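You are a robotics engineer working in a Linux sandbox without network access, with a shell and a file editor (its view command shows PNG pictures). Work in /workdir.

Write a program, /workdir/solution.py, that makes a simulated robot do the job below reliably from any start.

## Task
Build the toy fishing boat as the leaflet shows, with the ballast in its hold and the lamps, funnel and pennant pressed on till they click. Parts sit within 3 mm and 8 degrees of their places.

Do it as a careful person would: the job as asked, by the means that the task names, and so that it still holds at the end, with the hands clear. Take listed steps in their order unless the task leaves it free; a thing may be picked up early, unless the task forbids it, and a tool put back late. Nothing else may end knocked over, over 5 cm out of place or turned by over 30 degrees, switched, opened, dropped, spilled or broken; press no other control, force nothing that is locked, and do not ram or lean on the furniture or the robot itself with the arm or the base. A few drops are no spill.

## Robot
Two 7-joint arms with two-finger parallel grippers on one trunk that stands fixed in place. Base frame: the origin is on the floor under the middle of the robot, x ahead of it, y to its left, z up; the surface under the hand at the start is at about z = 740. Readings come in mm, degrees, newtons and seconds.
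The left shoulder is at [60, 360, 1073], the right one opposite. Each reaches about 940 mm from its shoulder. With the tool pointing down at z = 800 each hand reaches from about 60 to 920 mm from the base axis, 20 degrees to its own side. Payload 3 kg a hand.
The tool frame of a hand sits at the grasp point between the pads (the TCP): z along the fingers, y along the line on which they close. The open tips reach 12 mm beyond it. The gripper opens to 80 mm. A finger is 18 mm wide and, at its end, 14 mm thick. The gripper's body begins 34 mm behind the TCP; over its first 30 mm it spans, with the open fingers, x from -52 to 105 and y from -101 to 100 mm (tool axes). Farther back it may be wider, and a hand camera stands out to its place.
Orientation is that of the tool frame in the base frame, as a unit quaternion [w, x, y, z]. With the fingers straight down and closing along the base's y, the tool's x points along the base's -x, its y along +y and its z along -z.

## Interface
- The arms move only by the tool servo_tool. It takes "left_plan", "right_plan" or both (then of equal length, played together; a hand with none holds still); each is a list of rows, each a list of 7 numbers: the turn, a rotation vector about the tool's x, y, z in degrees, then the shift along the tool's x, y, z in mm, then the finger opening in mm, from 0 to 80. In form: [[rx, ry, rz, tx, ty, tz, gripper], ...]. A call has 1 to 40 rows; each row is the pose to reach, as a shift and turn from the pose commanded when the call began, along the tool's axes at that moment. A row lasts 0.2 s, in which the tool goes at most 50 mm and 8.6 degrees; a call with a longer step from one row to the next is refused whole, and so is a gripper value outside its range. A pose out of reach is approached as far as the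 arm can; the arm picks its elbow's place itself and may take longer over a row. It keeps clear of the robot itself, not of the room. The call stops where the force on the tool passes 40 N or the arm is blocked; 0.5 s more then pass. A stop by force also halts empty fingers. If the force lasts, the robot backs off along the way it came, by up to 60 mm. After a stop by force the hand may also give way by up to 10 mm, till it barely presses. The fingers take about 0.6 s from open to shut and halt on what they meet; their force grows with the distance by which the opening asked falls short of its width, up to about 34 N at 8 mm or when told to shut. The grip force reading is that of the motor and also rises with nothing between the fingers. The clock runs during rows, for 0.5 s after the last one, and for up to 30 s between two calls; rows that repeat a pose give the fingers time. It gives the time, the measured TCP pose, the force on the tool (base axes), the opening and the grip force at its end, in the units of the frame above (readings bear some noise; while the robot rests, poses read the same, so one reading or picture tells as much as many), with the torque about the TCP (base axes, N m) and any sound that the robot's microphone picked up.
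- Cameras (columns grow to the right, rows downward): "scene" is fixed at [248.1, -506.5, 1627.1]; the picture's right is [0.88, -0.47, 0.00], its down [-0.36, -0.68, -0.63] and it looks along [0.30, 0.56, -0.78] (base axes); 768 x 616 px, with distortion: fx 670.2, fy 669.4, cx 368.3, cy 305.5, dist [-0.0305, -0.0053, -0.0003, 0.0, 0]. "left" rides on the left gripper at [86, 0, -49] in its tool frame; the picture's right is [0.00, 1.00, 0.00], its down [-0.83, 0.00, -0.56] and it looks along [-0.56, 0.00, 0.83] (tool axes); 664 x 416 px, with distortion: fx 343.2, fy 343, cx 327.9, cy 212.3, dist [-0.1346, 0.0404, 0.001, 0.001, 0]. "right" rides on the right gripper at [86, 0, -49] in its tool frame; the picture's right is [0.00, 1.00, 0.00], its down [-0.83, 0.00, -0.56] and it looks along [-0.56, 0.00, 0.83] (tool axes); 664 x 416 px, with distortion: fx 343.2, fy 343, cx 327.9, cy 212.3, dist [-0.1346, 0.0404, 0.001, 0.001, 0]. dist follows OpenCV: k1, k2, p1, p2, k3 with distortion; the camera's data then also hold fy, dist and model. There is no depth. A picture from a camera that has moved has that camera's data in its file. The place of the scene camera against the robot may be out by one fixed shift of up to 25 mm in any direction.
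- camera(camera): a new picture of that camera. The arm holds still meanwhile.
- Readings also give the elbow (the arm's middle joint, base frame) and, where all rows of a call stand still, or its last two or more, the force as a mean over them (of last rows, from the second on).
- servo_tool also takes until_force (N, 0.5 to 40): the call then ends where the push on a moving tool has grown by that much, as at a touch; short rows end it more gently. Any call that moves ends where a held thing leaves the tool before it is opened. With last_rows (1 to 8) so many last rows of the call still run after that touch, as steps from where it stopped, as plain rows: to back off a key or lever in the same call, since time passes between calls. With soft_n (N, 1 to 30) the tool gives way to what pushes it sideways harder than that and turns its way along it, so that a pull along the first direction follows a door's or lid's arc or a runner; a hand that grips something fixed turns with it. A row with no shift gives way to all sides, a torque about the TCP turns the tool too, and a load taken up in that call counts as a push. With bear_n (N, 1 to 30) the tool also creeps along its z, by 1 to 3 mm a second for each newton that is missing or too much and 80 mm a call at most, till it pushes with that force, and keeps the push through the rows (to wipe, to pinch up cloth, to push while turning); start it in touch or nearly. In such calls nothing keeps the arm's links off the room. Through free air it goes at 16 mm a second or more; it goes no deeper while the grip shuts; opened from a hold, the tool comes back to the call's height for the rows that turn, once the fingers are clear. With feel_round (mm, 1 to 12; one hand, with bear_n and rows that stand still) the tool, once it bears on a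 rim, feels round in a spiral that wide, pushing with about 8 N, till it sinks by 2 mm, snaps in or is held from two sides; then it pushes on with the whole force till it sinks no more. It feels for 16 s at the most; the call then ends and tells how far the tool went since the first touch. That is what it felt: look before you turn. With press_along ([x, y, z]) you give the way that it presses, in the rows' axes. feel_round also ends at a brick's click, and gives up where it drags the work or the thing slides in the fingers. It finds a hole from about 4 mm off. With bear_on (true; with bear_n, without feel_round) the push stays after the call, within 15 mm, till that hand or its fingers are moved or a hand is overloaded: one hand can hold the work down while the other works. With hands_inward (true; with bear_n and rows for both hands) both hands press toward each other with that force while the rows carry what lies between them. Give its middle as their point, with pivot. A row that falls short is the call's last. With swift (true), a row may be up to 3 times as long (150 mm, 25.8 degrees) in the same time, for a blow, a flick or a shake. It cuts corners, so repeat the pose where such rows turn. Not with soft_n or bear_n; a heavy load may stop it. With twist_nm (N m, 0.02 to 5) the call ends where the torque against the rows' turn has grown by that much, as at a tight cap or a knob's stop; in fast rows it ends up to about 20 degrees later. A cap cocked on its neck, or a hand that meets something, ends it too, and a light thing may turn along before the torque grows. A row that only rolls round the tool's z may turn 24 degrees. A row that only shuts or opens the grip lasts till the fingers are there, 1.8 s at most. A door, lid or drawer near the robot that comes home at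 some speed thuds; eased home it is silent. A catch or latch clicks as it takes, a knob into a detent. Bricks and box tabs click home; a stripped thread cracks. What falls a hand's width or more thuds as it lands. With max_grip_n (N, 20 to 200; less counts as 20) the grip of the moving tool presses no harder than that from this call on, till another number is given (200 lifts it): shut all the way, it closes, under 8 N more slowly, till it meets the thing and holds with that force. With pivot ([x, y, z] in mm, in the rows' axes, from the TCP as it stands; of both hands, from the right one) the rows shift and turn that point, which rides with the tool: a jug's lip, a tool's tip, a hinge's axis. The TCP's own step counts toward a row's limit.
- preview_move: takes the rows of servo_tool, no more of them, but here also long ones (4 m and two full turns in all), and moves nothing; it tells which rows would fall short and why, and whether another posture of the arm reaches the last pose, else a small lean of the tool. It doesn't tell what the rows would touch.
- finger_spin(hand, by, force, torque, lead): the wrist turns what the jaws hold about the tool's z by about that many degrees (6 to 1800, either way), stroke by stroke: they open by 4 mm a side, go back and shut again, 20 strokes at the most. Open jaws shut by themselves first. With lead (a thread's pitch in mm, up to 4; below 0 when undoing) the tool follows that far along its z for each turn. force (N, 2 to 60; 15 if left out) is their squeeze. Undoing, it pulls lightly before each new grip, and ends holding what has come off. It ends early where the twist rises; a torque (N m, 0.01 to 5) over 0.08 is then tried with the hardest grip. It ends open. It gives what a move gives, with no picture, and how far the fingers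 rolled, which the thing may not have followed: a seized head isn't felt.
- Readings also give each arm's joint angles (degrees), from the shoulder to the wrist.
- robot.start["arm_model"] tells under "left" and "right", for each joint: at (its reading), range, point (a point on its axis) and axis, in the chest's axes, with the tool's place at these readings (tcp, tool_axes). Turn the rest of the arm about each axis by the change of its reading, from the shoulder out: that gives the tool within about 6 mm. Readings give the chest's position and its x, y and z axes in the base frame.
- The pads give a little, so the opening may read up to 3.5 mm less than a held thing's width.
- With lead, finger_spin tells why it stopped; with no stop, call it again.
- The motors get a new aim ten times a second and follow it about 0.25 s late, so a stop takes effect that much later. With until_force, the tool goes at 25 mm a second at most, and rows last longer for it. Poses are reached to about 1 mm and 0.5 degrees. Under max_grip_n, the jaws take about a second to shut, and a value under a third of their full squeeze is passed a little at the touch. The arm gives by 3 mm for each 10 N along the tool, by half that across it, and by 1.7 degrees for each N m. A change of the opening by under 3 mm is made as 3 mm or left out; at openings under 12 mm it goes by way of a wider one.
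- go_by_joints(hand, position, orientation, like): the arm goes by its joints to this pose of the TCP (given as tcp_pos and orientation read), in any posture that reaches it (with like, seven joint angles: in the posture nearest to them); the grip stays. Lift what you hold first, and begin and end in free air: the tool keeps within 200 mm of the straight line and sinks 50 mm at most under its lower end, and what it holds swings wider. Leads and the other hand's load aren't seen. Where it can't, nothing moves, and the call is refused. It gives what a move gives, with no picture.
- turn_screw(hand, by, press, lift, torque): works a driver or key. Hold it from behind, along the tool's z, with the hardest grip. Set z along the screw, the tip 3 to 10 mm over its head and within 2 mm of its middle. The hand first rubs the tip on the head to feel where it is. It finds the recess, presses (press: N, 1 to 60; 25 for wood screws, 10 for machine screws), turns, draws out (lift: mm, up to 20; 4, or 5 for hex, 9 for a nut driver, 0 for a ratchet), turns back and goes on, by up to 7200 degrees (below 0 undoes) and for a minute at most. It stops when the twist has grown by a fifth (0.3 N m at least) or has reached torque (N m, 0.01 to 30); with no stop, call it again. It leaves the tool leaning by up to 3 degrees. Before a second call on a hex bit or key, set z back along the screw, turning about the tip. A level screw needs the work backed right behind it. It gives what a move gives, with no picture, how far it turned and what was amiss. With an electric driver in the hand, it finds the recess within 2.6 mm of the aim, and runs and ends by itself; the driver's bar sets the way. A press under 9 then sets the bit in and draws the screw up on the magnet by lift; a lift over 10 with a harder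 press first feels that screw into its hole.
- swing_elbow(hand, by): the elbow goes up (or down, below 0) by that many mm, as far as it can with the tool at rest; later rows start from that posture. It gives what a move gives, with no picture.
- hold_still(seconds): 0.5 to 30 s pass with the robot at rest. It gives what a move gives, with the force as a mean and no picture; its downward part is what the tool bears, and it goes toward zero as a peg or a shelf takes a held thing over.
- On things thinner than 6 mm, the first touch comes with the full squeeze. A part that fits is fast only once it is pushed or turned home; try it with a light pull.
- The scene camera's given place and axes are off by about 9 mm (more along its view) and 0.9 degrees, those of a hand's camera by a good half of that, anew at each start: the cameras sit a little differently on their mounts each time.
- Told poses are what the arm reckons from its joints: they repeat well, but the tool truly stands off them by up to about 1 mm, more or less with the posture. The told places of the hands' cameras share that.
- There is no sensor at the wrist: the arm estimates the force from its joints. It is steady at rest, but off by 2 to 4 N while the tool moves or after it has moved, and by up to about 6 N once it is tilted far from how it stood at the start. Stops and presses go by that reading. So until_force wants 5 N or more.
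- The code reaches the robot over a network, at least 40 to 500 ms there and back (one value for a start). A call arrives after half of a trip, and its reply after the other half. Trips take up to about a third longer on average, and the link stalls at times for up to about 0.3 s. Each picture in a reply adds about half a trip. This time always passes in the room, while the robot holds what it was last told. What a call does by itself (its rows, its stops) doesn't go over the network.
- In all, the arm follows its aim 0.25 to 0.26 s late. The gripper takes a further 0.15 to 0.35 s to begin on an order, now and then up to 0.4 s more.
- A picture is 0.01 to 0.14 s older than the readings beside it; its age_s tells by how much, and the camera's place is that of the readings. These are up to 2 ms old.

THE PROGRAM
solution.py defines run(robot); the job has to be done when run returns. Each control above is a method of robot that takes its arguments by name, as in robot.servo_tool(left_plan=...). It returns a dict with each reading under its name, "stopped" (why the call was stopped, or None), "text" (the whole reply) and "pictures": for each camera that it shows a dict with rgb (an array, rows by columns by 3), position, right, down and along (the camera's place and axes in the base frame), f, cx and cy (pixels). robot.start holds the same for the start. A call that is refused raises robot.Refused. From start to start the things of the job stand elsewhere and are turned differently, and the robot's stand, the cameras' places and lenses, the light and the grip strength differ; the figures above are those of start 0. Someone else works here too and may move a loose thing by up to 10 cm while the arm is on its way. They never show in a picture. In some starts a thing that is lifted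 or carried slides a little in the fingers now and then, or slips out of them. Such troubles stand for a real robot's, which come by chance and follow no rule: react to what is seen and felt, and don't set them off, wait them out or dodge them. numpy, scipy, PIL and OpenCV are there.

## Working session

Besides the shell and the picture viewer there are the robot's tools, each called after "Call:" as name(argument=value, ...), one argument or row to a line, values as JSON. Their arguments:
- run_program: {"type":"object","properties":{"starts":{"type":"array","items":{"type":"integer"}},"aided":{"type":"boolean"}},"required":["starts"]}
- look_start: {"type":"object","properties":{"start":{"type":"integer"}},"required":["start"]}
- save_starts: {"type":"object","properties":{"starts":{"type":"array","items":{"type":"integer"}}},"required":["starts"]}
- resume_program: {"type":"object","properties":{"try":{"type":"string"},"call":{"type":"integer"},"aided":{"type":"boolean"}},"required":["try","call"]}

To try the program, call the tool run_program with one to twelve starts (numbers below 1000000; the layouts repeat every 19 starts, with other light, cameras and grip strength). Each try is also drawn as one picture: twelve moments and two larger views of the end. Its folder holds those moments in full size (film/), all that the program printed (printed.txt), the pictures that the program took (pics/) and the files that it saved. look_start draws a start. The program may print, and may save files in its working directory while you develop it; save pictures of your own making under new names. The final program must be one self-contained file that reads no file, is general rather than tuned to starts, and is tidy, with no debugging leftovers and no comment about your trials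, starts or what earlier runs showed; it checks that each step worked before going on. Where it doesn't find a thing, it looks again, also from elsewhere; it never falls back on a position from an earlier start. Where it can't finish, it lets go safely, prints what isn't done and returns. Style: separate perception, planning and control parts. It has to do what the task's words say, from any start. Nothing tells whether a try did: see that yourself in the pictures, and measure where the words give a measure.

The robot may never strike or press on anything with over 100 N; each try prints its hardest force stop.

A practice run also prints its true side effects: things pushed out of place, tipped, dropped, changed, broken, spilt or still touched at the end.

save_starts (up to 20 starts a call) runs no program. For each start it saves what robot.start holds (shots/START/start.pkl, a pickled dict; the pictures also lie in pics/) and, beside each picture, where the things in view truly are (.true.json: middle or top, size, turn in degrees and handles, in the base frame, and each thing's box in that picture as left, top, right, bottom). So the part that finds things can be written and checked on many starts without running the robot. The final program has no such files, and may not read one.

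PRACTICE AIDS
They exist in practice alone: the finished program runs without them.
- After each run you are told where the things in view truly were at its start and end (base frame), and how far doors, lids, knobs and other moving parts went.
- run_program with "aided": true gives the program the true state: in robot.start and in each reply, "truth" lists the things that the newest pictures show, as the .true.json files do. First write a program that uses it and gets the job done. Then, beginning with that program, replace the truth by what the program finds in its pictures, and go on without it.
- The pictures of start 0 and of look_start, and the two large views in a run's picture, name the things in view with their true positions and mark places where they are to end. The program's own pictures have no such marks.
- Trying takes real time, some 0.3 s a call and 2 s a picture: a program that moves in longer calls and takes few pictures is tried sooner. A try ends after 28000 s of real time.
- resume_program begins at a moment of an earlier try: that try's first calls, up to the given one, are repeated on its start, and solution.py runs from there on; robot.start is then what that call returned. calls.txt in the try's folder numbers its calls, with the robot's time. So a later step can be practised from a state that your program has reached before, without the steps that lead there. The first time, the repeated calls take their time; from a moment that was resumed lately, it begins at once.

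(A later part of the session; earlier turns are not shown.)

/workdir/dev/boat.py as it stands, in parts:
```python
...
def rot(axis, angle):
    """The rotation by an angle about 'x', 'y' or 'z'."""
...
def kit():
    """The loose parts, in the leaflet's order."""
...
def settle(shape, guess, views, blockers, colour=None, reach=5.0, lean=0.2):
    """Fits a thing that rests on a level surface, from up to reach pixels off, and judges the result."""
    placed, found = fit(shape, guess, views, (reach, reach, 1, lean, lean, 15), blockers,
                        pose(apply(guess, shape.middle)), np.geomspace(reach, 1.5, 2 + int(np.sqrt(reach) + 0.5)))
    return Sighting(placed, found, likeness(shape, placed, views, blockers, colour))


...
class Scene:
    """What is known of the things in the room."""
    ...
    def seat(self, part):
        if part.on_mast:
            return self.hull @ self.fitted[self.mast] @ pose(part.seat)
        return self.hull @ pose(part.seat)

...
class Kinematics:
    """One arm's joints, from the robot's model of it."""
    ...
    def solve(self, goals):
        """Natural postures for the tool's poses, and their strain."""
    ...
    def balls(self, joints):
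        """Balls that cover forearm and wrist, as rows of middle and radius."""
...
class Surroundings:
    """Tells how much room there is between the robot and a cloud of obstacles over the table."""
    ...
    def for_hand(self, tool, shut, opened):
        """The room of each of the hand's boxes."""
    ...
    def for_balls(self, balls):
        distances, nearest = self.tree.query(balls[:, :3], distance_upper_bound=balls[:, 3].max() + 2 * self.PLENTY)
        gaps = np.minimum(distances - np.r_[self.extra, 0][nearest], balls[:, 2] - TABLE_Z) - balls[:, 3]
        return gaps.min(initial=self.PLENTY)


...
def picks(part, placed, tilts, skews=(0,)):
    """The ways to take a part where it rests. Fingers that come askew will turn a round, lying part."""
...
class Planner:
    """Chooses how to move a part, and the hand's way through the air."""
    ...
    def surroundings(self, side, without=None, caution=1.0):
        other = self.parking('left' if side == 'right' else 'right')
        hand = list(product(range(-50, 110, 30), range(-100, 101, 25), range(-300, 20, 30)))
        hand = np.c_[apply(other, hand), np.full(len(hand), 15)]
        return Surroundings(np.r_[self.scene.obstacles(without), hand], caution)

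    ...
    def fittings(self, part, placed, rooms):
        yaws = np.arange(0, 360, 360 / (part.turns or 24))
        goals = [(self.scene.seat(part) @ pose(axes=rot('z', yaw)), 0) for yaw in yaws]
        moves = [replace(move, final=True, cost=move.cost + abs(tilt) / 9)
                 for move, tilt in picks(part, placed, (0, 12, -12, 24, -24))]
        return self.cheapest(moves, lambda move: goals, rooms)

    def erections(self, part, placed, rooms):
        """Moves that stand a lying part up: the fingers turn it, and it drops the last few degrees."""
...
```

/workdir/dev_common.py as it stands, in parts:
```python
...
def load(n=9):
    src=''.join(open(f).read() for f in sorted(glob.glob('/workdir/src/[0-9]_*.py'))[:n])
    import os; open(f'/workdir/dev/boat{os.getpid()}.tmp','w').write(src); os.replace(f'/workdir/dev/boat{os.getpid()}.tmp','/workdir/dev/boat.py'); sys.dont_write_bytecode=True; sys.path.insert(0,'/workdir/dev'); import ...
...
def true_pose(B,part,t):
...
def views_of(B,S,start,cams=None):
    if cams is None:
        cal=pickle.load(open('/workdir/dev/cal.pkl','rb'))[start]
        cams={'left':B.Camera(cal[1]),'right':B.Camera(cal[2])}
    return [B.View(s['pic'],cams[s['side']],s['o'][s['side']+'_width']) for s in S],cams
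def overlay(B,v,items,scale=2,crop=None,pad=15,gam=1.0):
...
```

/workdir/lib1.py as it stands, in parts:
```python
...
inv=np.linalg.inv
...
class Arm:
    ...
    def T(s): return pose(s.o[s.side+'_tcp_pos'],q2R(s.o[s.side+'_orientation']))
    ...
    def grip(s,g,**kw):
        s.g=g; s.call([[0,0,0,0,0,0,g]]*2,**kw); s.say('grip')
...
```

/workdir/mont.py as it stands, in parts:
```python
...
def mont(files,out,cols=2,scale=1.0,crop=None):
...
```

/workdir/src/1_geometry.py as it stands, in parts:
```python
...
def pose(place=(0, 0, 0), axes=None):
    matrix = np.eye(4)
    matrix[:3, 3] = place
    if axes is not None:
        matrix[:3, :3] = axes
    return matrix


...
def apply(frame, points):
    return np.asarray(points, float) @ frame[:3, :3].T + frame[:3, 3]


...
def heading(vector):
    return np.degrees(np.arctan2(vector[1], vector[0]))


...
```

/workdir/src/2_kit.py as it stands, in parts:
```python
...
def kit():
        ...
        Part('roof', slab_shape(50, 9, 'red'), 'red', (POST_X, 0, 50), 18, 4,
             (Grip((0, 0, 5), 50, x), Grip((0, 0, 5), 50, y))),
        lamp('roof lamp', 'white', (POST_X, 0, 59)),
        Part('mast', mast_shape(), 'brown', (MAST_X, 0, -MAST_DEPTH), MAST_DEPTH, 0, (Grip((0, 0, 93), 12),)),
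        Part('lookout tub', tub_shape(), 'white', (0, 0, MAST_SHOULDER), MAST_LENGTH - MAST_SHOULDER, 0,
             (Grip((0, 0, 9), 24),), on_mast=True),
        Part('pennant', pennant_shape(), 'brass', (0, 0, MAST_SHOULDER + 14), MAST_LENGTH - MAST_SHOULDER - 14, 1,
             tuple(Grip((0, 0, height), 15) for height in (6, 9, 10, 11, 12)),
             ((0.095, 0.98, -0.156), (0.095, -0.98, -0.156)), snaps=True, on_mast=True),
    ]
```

```bash
cd /workdir && ls v runs | head -100; cat lib1.py; cat exp4.py; cat mont.py
```

```text
runs:
002_start0
003_start3
004_start0
005_start0
006_start0
006_start1
006_start2
006_start3
006_start4
006_start5
006_start6
006_start7
006_start8
006_start9
007_start0
007_start1
007_start2
007_start3
008_start10
008_start11
008_start4
008_start5
008_start6
008_start7
008_start8
008_start9
009_start12
009_start13
009_start14
009_start15
009_start16
009_start17
009_start18
010_start0
011_start3
012_start0
013_start3
014_start2

v:
a.png
b.png
c.png
d.png
import numpy as np, pickle, time
from scipy.spatial.transform import Rotation as Rot
np.set_printoptions(suppress=True,linewidth=200,precision=2)
def pose(p=(0,0,0),R=None):
    T=np.eye(4); T[:3,3]=p
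    if R is not None: T[:3,:3]=R
    return T
def rot(ax,a): return Rot.from_euler(ax,a,degrees=True).as_matrix()
def q2R(q): return Rot.from_quat([q[1],q[2],q[3],q[0]]).as_matrix()
inv=np.linalg.inv
DOWN=np.diag([-1.,1,-1])
def ori(yaw,tilt=0): return rot('z',yaw)@rot('y',tilt)@DOWN   # tilt>0: camera side up
SH=[]
def log(*a):
    with open('log.txt','a') as f: print(*a,file=f)
class Arm:
    def __init__(s,robot,side):
        s.r=robot; s.side=side; s.sg=1 if side=='left' else -1; s.o=robot.start; s.g=min(80,robot.start[side+'_width'])
    @property
    def T(s): return pose(s.o[s.side+'_tcp_pos'],q2R(s.o[s.side+'_orientation']))
    def split(s,T):
        z=T[:3,2]; ax=np.cross([0,0,-1],z); n=np.linalg.norm(ax); sw=ax/max(n,1e-9)*np.arctan2(n,-z[2])
        M=Rot.from_rotvec(-sw).as_matrix()@T[:3,:3]@DOWN; psi=np.degrees(np.arctan2(M[1,0],M[0,0]))
        w=T[:3,3]-207*z; mid=np.degrees(np.arctan2(w[1]-360*s.sg,w[0]-60))-45*s.sg
        return np.r_[T[:3,3],np.degrees(sw),(psi-mid+180)%360-180+mid]
    def join(s,v): return pose(v[:3],Rot.from_rotvec(v[3:6],degrees=True).as_matrix()@rot('z',v[6])@DOWN)
    def call(s,rows,quiet=False,**kw):
        s.o=o=s.r.servo_tool(**{s.side+'_plan':[[float(x) for x in r] for r in rows]},**kw)
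        s.extra=[l for l in o['text'].split('\n') if not l.startswith(('left_','right_','chest','clock')) and 'joints allow' not in l]
        return o
    def say(s,tag='',goal=None):
        o=s.o; T=s.T; e=''
        if goal is not None: e=f'err {T[:3,3]-goal[:3,3]} {np.degrees(Rot.from_matrix(T[:3,:3]@goal[:3,:3].T).as_rotvec())}'
        log(tag,s.side,o['clock'],T[:3,3],e,'F',o[s.side+'_force'],'w',o[s.side+'_width'],o[s.side+'_grip_force'],'q',o[s.side+'_joint angles'],s.extra)
    def go(s,p,R,g=None,step=45,tag='go',**kw):
        if g is not None: s.g=g
        G=pose(p,R); a=s.split(s.T); b=s.split(G); d=b-a
        n=int(max(np.ceil(np.linalg.norm(d[:3])/step),np.ceil((np.linalg.norm(d[3:6])+abs(d[6]))/7.5),1))
        path=[s.join(a+d*(i+1)/n) for i in range(n)]
        while path:
            part,path=path[:20],path[20:]; T0=inv(s.T)
            rows=[np.r_[Rot.from_matrix((T0@P)[:3,:3]).as_rotvec(degrees=True),(T0@P)[:3,3],s.g] for P in part]
            try: s.call(rows+rows[-1:],**kw)
            except s.r.Refused as e: print('refused',e); break
            if s.o['stopped']: break
        s.say(tag,G); return s.o
    def shift(s,d,g=None,step=45,tag='shift',rep=1,**kw):
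        if g is not None: s.g=g
        d=np.array(d,float); T=s.T; n=int(max(1,np.ceil(np.linalg.norm(d)/step))); dl=T[:3,:3].T@d
        rows=[np.r_[0,0,0,dl*(i+1)/n,s.g] for i in range(n)]
        s.call(rows+rows[-1:]*rep,**kw); s.say(tag,pose(T[:3,3]+d,T[:3,:3])); return s.o
    def grip(s,g,**kw):
        s.g=g; s.call([[0,0,0,0,0,0,g]]*2,**kw); s.say('grip')
    def shot(s,tag=''):
        o=s.r.camera(camera=s.side); SH.append(dict(tag=tag,side=s.side,pic=o['pictures'][s.side],truth=o.get('truth'),o={k:v for k,v in s.o.items() if k not in('pictures','truth')})); return o
    def look(s,target,yaw,dist,tilt=0,tag='',g=None):
        R=ori(yaw,tilt); s.go(np.array(target)-R@(np.array([86,0,-49.])+np.array([-0.56,0,0.83])*dist),R,g); return s.shot(tag)
def save(): pickle.dump(SH,open('shots.pkl','wb'))
def truth(o): return {t['name']:t for t in o['truth']}
def tr(a,n):
    t=truth(a.shot(n)).get(n); 
    print(n,t and (t['centre'],t['yaw'],t['tilt'],t['foot_top_z'])); return t
def erect(a,c,yaw,s,t0,t1,g,n,h=16.0,spot=(430,-330),y1=90):
    d=rot('z',yaw)[:,0]; O=ori(yaw+180,t0); p=np.r_[c[:2]+d[:2]*s,740+h]
    a.go([*a.T[:2,3],950],a.T[:3,:3]); a.go([*p[:2],950],O,g); a.go(p+[0,0,15],O); a.go(p,O,step=4,until_force=6); a.shot(n); a.grip(0); tr(a,n); print('w',a.o['right_width'],a.o['right_force'])
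    a.go([*p[:2],900],O); O=ori(y1,t1); a.go([*spot,900],O); a.go([*spot,770],O); a.shift([0,0,-22],step=1,until_force=5); print('touch',a.T[:3,3])
    tr(a,n); a.grip(g); tr(a,n); a.shift([0,0,120],step=20); a.go([*spot,880],ori(y1)); return tr(a,n)
def press(R,q,fs):
    for f in fs:
        R.shift([0,0,-20],step=1,until_force=f); print(f,R.T[:3,3]-q,R.o['right_force'],[e[:60] for e in R.extra if 'stopped in' not in e],R.o['right_width'])
        if 'click' in R.o['text']: break

def run(robot):
    R=Arm(robot,'right'); L=Arm(robot,'left')
    L.go([400,400,1080],DOWN)
    # layout 2: hull (610,50); starboard lamp (429,-15) 126; pennant (450,-194) 27
    R.go([429,-100,1000],ori(90))
    t=erect(R,np.array([450,-194.]),-63,10-17.5,-31,50,24,'pennant',spot=(400,-400))
    R.go([429,-100,1000],ori(0))
    t=erect(R,np.array([429,-15.]),126,13-10,-31,50,26,'starboard lamp',spot=(400,-300))
    p=np.array(t['centre']); O=ori(0)
    R.go([*p[:2],830],O,30); R.go([*p[:2],756],O,step=15);R.go([*p[:2],756],O); R.grip(0); print('w',R.o['right_width'],R.T[:3,3]); R.go([*p[:2],920],O)
    t=tr(R,'starboard lamp'); off=R.T[:3,:3].T@(np.array(t['centre'])-R.T[:3,3]); print(off); O=ori(-45)
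    q=np.array([610-42,50-6,797+10.])-O@off; R.go(q+[0,0,100],O); R.go(q+[0,0,25],O); R.go(q+[0,0,12],O); R.go(q+[0,0,12],O);R.shot('g')
    press(R,q,(5,8,12,16,20,25,30)); tr(R,'starboard lamp'); print(R.o['text'][-300:],list(R.o))
    R.shift([0,0,4],step=.5,until_force=8); print('pull',R.T[:3,3]-q,R.extra); tr(R,'starboard lamp')
    R.grip(24); R.shift([0,0,80]); tr(R,'starboard lamp')
    save()
import sys, cv2, numpy as np
def mont(files,out,cols=2,scale=1.0,crop=None):
    ims=[]
    for f in files:
        im=cv2.imread(f) if isinstance(f,str) else f
        if crop: im=im[crop[1]:crop[3],crop[0]:crop[2]]
        if scale!=1: im=cv2.resize(im,None,fx=scale,fy=scale,interpolation=cv2.INTER_AREA if scale<1 else cv2.INTER_CUBIC)
        ims.append(im)
    h=max(i.shape[0] for i in ims); w=max(i.shape[1] for i in ims)
    rows=(len(ims)+cols-1)//cols
    M=np.zeros((rows*h,cols*w,3),np.uint8)
    for k,im in enumerate(ims):
        r,c=divmod(k,cols); M[r*h:r*h+im.shape[0],c*w:c*w+im.shape[1]]=im
    cv2.imwrite(out,M)
if __name__=='__main__':
    mont(sys.argv[4:],sys.argv[1],int(sys.argv[2]),float(sys.argv[3]))
```

View /workdir/start0/pics/000_scene.png

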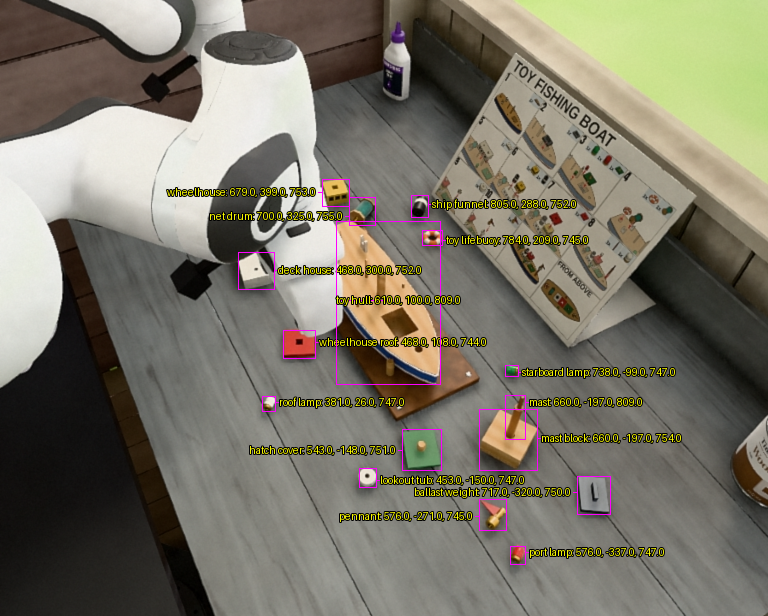

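```bash
cd /workdir && for r in 002_start0 003_start3 004_start0 005_start0; do echo $r; ls runs/$r runs/$r/pics | head -30 | tr '\n' ' '; echo; done
```

```text
002_start0
runs/002_start0: calls.txt film film.png pics printed.txt shots.pkl solution.py  runs/002_start0/pics: 000_left.json 000_left.png 000_right.json 000_right.png 000_scene.json 000_scene.png 003_right.json 003_right.png 006_right.json 006_right.png 008_right.json 008_right.png 010_right.json 010_right.png 012_right.json 012_right.png 015_right.json 015_right.png 017_right.json 017_right.png 
003_start3
runs/003_start3: pics  runs/003_start3/pics: 000_left.json 000_left.png 000_right.json 000_right.png 000_scene.json 000_scene.png 
004_start0
runs/004_start0: calls.txt film film.png pics printed.txt shots.pkl solution.py  runs/004_start0/pics: 000_left.json 000_left.png 000_right.json 000_right.png 000_scene.json 000_scene.png 005_left.json 005_left.png 007_left.json 007_left.png 009_left.json 009_left.png 011_left.json 011_left.png 014_left.json 014_left.png 016_left.json 016_left.png 018_left.json 018_left.png 
005_start0
runs/005_start0: calls.txt film film.png pics printed.txt shots.pkl solution.py  runs/005_start0/pics: 000_left.json 000_left.png 000_right.json 000_right.png 000_scene.json 000_scene.png 003_left.json 003_left.png 006_left.json 006_left.png 008_left.json 008_left.png 011_left.json 011_left.png 013_left.json 013_left.png 016_left.json 016_left.png 018_left.json 018_left.png 
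```

```bash
cd /workdir && python3 mont.py v/a.png 4 0.4 runs/002_start0/pics/0{03,06,08,10,12,15,17}_right.png runs/004_start0/pics/0{05,07,09,11}_left.png runs/005_start0/pics/0{03,06,08,11,13}_left.png
```

```text
(no output)
```

View /workdir/v/a.png

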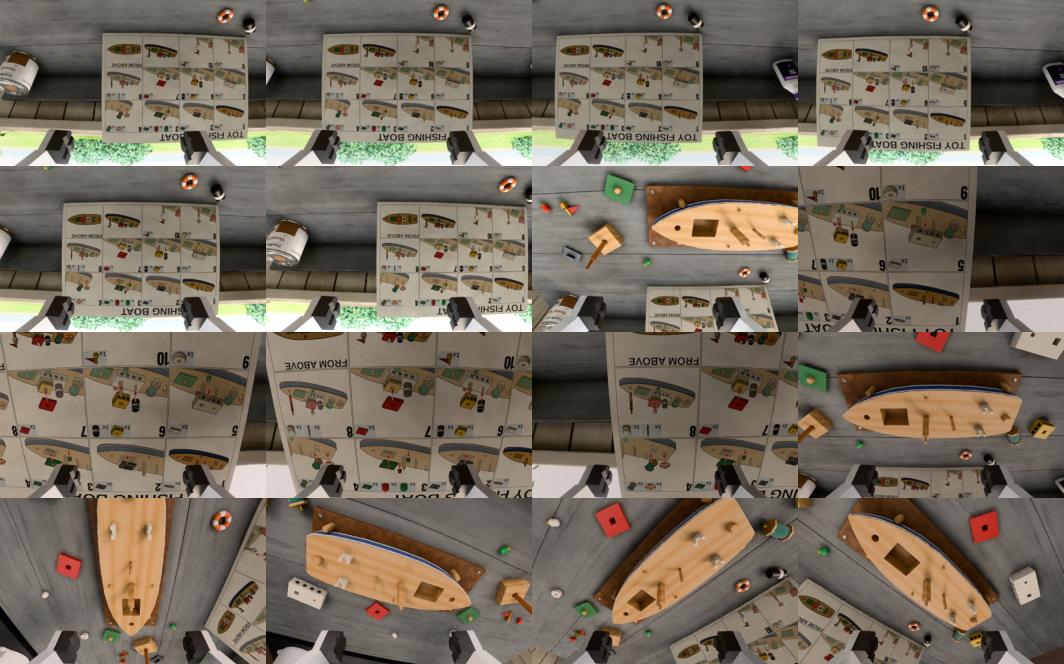

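```bash
cd /workdir && python3 -c "
import cv2,numpy as np
a=cv2.imread('runs/004_start0/pics/009_left.png'); b=cv2.imread('runs/004_start0/pics/007_left.png')
f=lambda im:cv2.resize((255*(cv2.rotate(im,cv2.ROTATE_180)/255)**.6).astype(np.uint8),None,fx=2,fy=2,interpolation=cv2.INTER_CUBIC)
cv2.imwrite('v/a.png',np.vstack([f(a),f(b)[:700]]))"
```

```text
(no output)
```

View /workdir/v/a.png

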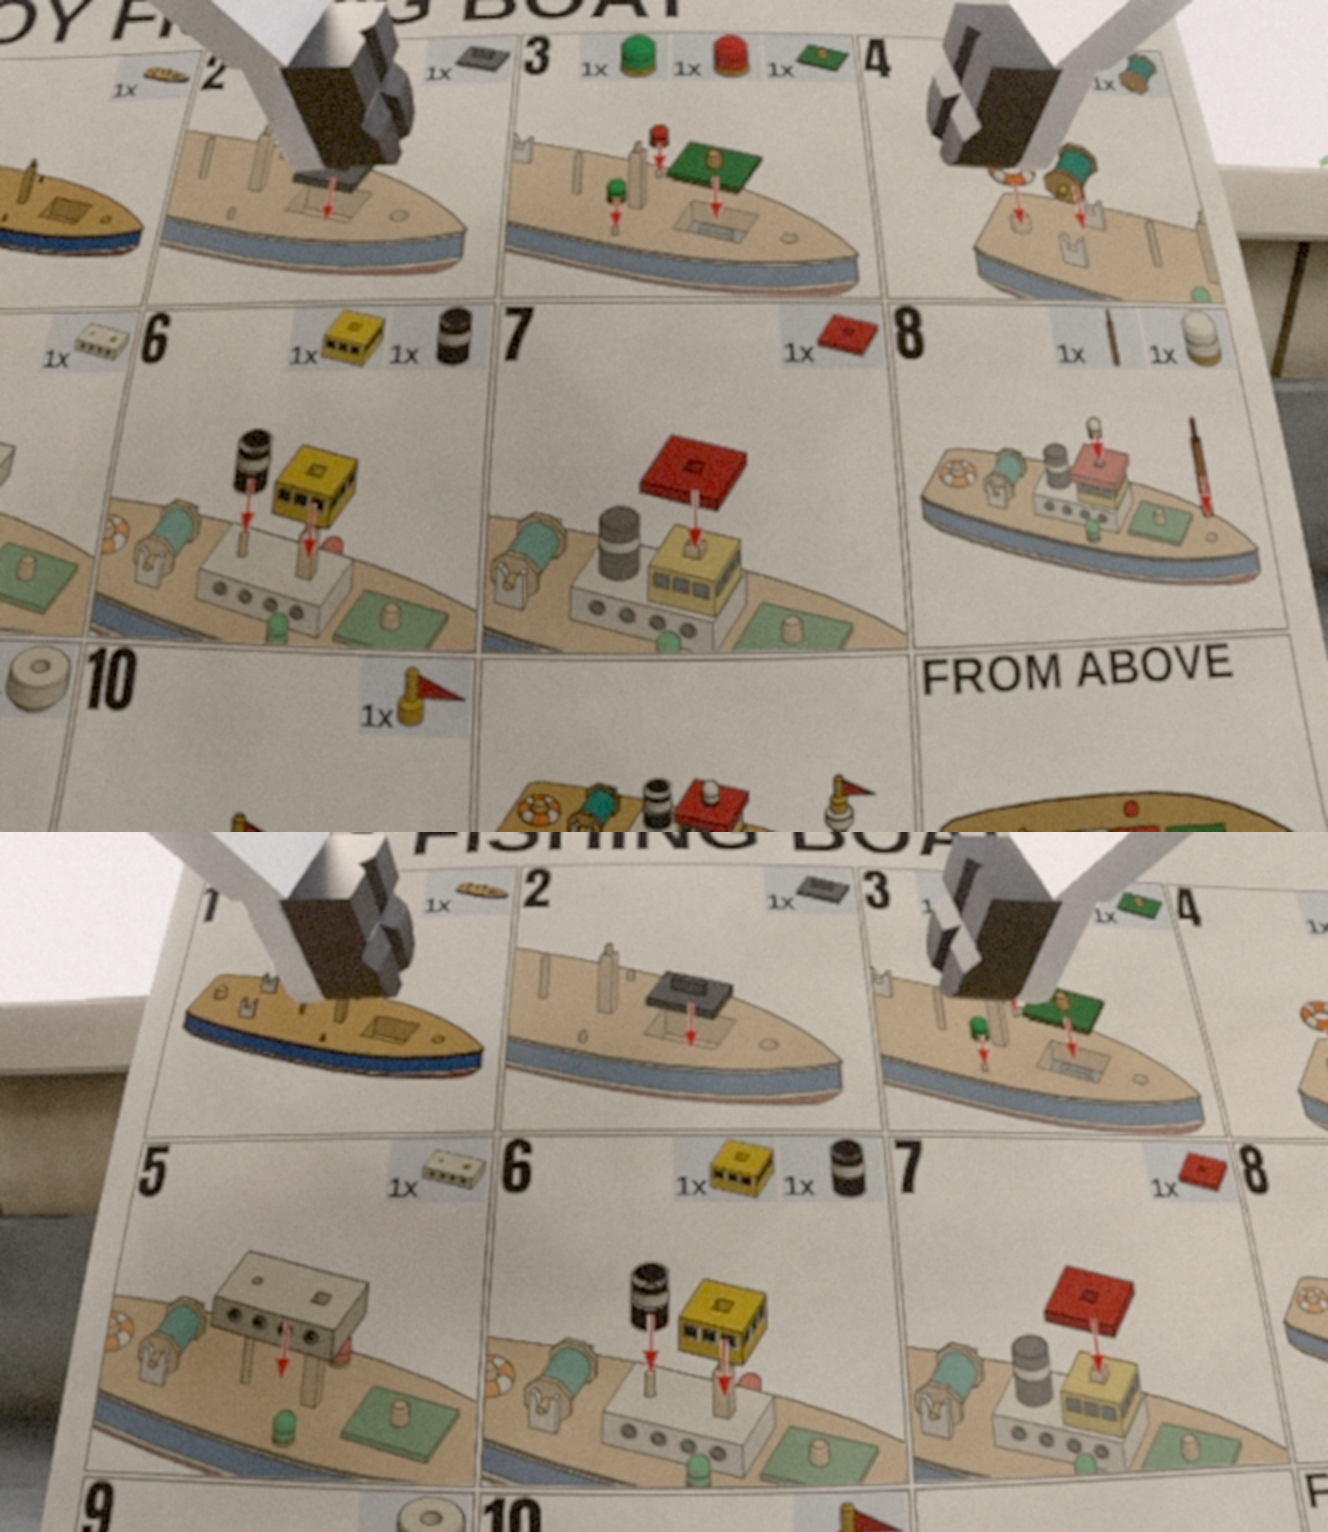

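```bash
cd /workdir && cat > t8.py <<'E'
from dev_common import *
from dataclasses import replace
B=load(); K=B.kit(); cal=pickle.load(open('dev/cal.pkl','rb')); P=pickle.load(open('dev/poses.pkl','rb'))
def yt(T): return f"y{B.heading(-T[:3,0]):.0f} t{np.degrees(np.arcsin(T[2,0])):.0f}"
def setup(st,name):
    s0=pickle.load(open(f'shots/{st}/start.pkl','rb')); chest=B.pose(s0['chest position'],np.array(s0['chest axes']).T)
    kin={s:B.Kinematics(s0['arm_model'][s],chest) for s in B.SIDES}; t=P[st]['truth']
    sc=B.Scene(); sc.fixed[B.HULL]=cal[st][0]
    sc.fixed[B.LEAFLET]=B.pose(np.r_[t['leaflet']['centre'][:2],740],B.rot('z',t['leaflet']['yaw']+90))@B.pose((-96.5,0,0))
    sc.fixed[B.BLOCK]=B.pose(np.r_[t['mast block']['centre'][:2],740],B.rot('z',t['mast block']['yaw']))
    for p in K: sc.loose[p]=P[st][p.name]
    for p in K:
        if p.name==name: break
        del sc.loose[p]; sc.fitted[p]=np.linalg.inv(sc.hull)@sc.seat(p)
    pl=B.Planner(kin,sc); pl.rooms={s:pl.surroundings(s,p.shape) for s in B.SIDES}
    return pl,sc,p
def why(pl,m):
    room=pl.rooms[m.side]; ap=m.approach; q,s=pl.kinematics[m.side].solve(np.array([ap[0],ap[-1]])); w=m.grip.width
    own=B.Surroundings(np.c_[B.apply(m.start,m.part.shape.cloud),np.zeros(len(m.part.shape.cloud))])
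    return f"{m.side[0]} g{m.grip.point} {yt(ap[0])} z{ap[0][2,3]:.1f} s{s.round(1)} arm{room.for_balls(pl.kinematics[m.side].balls(q))-8:.0f} hand{np.min([room.for_hand(a,w,w+8) for a in ap],0).round(0)} own{min(own.for_hand(t,w+3,w+8).min() for t in ap[:3]):.1f} hold {m.hold[:3,2].round(2)}"
if __name__=='__main__':
    pl,sc,p=setup(0,'pennant'); placed=sc.loose[p]; print(placed, sc.seat(p))
    for m,t in B.picks(p,placed,(-33,-24,46,51)):
        if m.side=='right' and m.grip.point[2] in (9,12): print(why(pl,m))
    print(list((m.cost,yt(m.pick),yt(m.put)) for m in B.islice(pl.erections(p,placed,pl.rooms),3)))
    up=B.pose((450,-200,740),B.rot('z',0))
    print(list((m.cost,yt(m.pick),yt(m.put)) for m in B.islice(pl.fittings(p,up,pl.rooms),3)))
E
python3 t8.py
```

```text
[[  -0.33    0.18    0.93  565.  ]
 [   0.94   -0.04    0.34 -290.65]
 [   0.1     0.98   -0.16  746.42]
 [   0.      0.      0.      1.  ]] [[  0.     1.     0.   610.39]
 [ -1.     0.     0.   -24.1 ]
 [  0.    -0.     1.   885.64]
 [  0.     0.     0.     1.  ]]
r g(0, 0, 9) y20 t-33 z756.5 s[inf inf] arm17 hand[ 1.  5. 17. 25. 25. 25. 25. 25. 23.  2.  4.] own0.8 hold [-0.74 -0.    0.67]
r g(0, 0, 9) y-160 t-33 z756.5 s[0.3 0.3] arm17 hand[ 1.  5. 17. 25. 25. 25. 25. 25. 13.  2.  4.] own0.8 hold [ 0.91  0.   -0.41]
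[]
[(np.float64(0.016875000000003176), 'y-15 t0', 'y-105 t-0'), (np.float64(0.016875000000005577), 'y-30 t0', 'y-120 t-0'), (np.float64(0.016875000000006374), 'y15 t0', 'y-75 t-0')]
```

```bash
cd /workdir && cat t5.py; cat > t9.py <<'E'
from dev_common import *
import mont
B=load(); K=B.kit(); P=pickle.load(open('dev/poses.pkl','rb')); p=K[-1]
print(p.rests[1])
ims=[]
for st in (0,1,2,5):
    S=pickle.load(open(f'data/s{st}.pkl','rb')); V,c=views_of(B,S,st)
    T=P[st]['pennant']; print(st,P[st]['truth']['pennant'],T[:3,3],T[2,:3])
    near=B.views_of(T[:3,3],V,[],3)
    f=B.settle(p.shape,T,near,[],'brass',4,5); print(f.pose[:3,3],f.pose[2,:3],f.edges,f.colours,[round(np.linalg.norm(v.eye-T[:3,3])) for v in near])
    for v in near: ims.append(overlay(B,v,[(p.shape,f.pose)],5,pad=8,gam=.7))
mont.mont(ims,'v/a.png',3)
E
python3 t9.py
```

```text
from dev_common import *
B=load(); K=B.kit(); cal=pickle.load(open('dev/cal.pkl','rb')); P=pickle.load(open('dev/poses.pkl','rb'))
area=((280,1000),(-600,650)); inv=np.linalg.inv
order=['deck house','roof','hatch cover','wheelhouse','net drum','ballast','lifebuoy','mast','lookout tub','funnel','pennant','port lamp','starboard lamp','roof lamp']
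for st in map(int,sys.argv[1:]):
    S=[s for s in pickle.load(open(f'data/s{st}.pkl','rb')) if s['tag']=='survey']; t0=time.time()
    V,cams=views_of(B,S,st,{'left':B.Camera(),'right':B.Camera()}); t=P[st]['truth']
    H=B.search(B.HULL,'wood',[B.pose((0,0,797))],1,V,area,[]); print(st,'hull',round(H.merit,2),B.twist_of(inv(cal[st][0])@H.pose)[[0,1,5]],end='')
    cams['left'].error,cams['right'].error=cal[st][1:]; H=cal[st][0]
    bl=B.moved_solids(H,B.HULL.solids[:4]+B.STAND.solids[:1])
    L=B.pose(np.r_[t['leaflet']['centre'][:2],740],B.rot('z',t['leaflet']['yaw']+90))@B.pose((-96.5,0,0))
    s=B.find_leaflet(V); print('  leaflet',round(s.merit,2),B.apply(s.pose,B.LEAFLET.middle)-B.apply(L,B.LEAFLET.middle),B.turn_of(inv(L)@s.pose)[2].round(1),end='')
    bl+=B.moved_solids(L,B.LEAFLET.solids)
    s=B.search(B.BLOCK,'wood',[B.pose((0,0,740))],4,V,area,bl); out=[f"block {s.merit:.2f} {np.linalg.norm(s.pose[:2,3]-t['mast block']['centre'][:2]):.1f}"]; bl+=B.moved_solids(s.pose,B.BLOCK.solids)
    for n in order:
        p=[p for p in K if p.name==n][0]
        s=B.search(p.shape,p.colour,[B.raised(r,740+8*(n=='mast')) for r in p.rests],p.turns,V,area,bl); T=P[st][n]
        e=np.linalg.norm(B.apply(s.pose,p.shape.middle)-B.apply(T,p.shape.middle)); a=B.angle_between(s.pose[:3,2],T[:3,2])
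        if p.turns: a=max(a,abs(B.wrap(B.turn_of(inv(T)@s.pose)[2]*p.turns))/p.turns)
        out+=[f"{n} {s.merit:.2f} BAD {e:.1f} {a:.0f}"]*int(e>4 or a>8 or s.merit<0.6); bl+=B.moved_solids(s.pose,p.shape.solids)
    print('  ',', '.join(out),round(time.time()-t0,1))
[[ 0.99 -0.11 -0.1   0.  ]
 [-0.11 -0.15 -0.98  0.  ]
 [ 0.1   0.98 -0.16  9.25]
 [ 0.    0.    0.    1.  ]]
0 {'name': 'pennant', 'centre': [576.0, -271.0, 745.0], 'size': [42.0, 15.0, 35.0], 'yaw': 109.0, 'tilt': 99, 'foot_top_z': [732.0, 758.0]} [ 565.   -290.65  746.42] [ 0.1   0.98 -0.16]
[ 565.36 -290.64  747.33] [ 0.06  0.98 -0.18] 0.7253414264036419 0.886077938457701 [405, 450, 492]
1 {'name': 'pennant', 'centre': [628.0, -428.0, 745.0], 'size': [42.0, 15.0, 35.0], 'yaw': 168.0, 'tilt': 99, 'foot_top_z': [732.0, 758.0]} [ 637.03 -449.48  746.52] [ 0.1   0.98 -0.16]
[ 636.71 -449.81  746.67] [ 0.05  0.99 -0.15] 0.6685878962536023 0.8752814164955681 [423, 504, 541]
2 {'name': 'pennant', 'centre': [450.0, -194.0, 745.0], 'size': [42.0, 15.0, 35.0], 'yaw': 27.0, 'tilt': 99, 'foot_top_z': [732.0, 758.0]} [ 430.7  -185.22  746.51] [ 0.1   0.98 -0.16]
[ 431.04 -185.49  748.59] [ 0.05  0.97 -0.22] 0.5667574931880109 0.782018243295629 [405, 415, 427]
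5 {'name': 'pennant', 'centre': [496.0, 144.0, 745.0], 'size': [42.0, 15.0, 35.0], 'yaw': -102.0, 'tilt': 99, 'foot_top_z': [732.0, 758.0]} [515.66 155.15 746.03] [ 0.1   0.98 -0.16]
[515.62 155.62 746.77] [ 0.09  0.98 -0.2 ] 0.6008492569002123 0.8526174923643883 [253, 260, 304]
```

View /workdir/v/a.png

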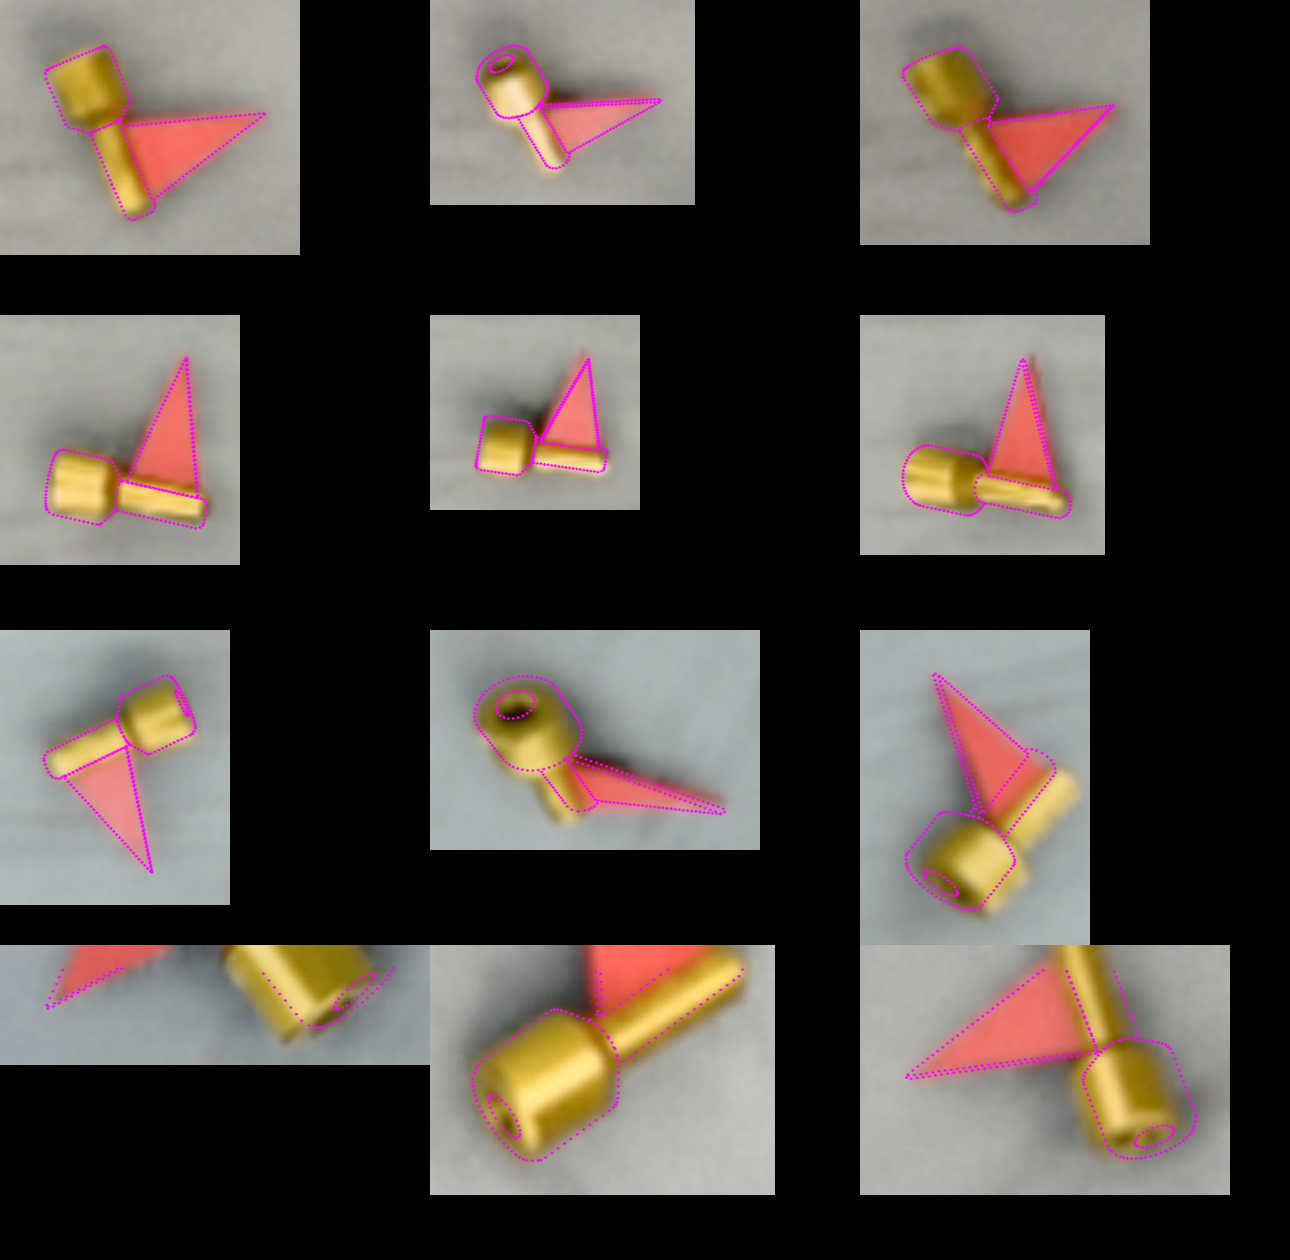

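```bash
cd /workdir && sed -i 's/((0.095, 0.98, -0.156), (0.095, -0.98, -0.156))/((-0.14, 0.978, -0.156), (-0.14, -0.978, -0.156))/' src/2_kit.py && cat > t9.py <<'E'
from dev_common import *
import mont
B=load(); K=B.kit(); P=pickle.load(open('dev/poses.pkl','rb')); p=K[-1]
print(p.rests[1][2])
ims=[]
for st in range(19):
    S=pickle.load(open(f'data/s{st}.pkl','rb')); V,c=views_of(B,S,st); t=P[st]['truth']['pennant']
    T=true_pose(B,p,t); P[st]['pennant']=T
    near=B.views_of(T[:3,3],V,[],5)
    f=B.settle(p.shape,T,near,[],'brass',4,5); print(st,t['tilt'],T[2,3].round(1),f.pose[:3,3]-T[:3,3],f.pose[2,:3],round(f.edges,2),round(f.colours,2),[round(np.linalg.norm(v.eye-T[:3,3])) for v in near])
    if st in (2,5):
      for v in near[:3]: ims.append(overlay(B,v,[(p.shape,f.pose)],4,pad=8,gam=.7))
mont.mont(ims,'v/a.png',3); pickle.dump(P,open('dev/poses.pkl','wb'))
E
python3 t9.py
```

```text
[-0.14  0.98 -0.16  9.23]
0 99 749.6 [ 1.34 -0.89 -0.25] [-0.14  0.98 -0.11] 0.76 0.9 [402, 447, 488, 520, 547]
1 99 749.6 [ 0.44 -2.05 -1.87] [-0.08  0.99 -0.12] 0.72 0.87 [419, 501, 537, 583, 615]
2 99 749.6 [ 0.36 -0.32  0.95] [-0.15  0.98 -0.15] 0.62 0.88 [402, 413, 424, 434, 502]
3 99 749.6 [ 0.84 -1.06  1.91] [-0.16  0.96 -0.24] 0.68 0.93 [362, 364, 365, 376, 385]
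4 99 749.6 [ 1.51  2.07 -0.58] [-0.16  0.98 -0.14] 0.59 0.91 [302, 309, 349, 355, 357]
5 99 749.6 [ 0.28  1.12 -0.08] [-0.12  0.98 -0.18] 0.59 0.84 [251, 256, 301, 325, 328]
6 99 749.6 [-0.25  0.44  0.4 ] [-0.11  0.96 -0.25] 0.7 0.92 [268, 281, 299, 309, 316]
7 99 749.6 [0.6  0.75 0.99] [-0.12  0.97 -0.21] 0.65 0.9 [352, 374, 375, 383, 387]
8 99 749.6 [0.08 1.34 0.14] [-0.1   0.97 -0.21] 0.69 0.89 [391, 454, 457, 459, 534]
9 99 749.6 [-0.5   0.5   0.89] [-0.13  0.96 -0.23] 0.64 0.9 [387, 453, 463, 476, 481]
10 99 749.6 [0.85 1.33 0.51] [-0.07  0.97 -0.25] 0.76 0.89 [393, 440, 502, 535]
11 99 749.6 [ 2.71 -0.27 -0.66] [-0.13  0.99 -0.11] 0.72 0.92 [448, 570, 580, 690]
12 99 749.6 [-0.32  1.64  0.45] [-0.15  0.97 -0.17] 0.62 0.9 [300, 320, 325, 326, 330]
13 99 749.6 [ 0.19  0.04 -0.8 ] [-0.15  0.99 -0.08] 0.68 0.88 [446, 529, 545, 545, 601]
14 99 749.6 [-0.92  0.83  1.64] [-0.17  0.96 -0.23] 0.57 0.8 [298, 340, 344, 348, 353]
15 99 749.6 [-1.06 -2.28  0.17] [-0.06  0.97 -0.21] 0.75 0.89 [411, 415, 420, 421, 431]
16 99 749.6 [ 0.12 -0.91 -1.31] [-0.12  0.99 -0.1 ] 0.71 0.92 [366, 374, 388, 398, 404]
17 99 749.6 [-0.19  1.03  0.94] [-0.13  0.97 -0.21] 0.68 0.88 [404, 406, 410, 417, 423]
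18 99 749.6 [-0.53 -0.77  0.55] [-0.1   0.97 -0.23] 0.62 0.83 [295, 337, 351, 361, 363]
```

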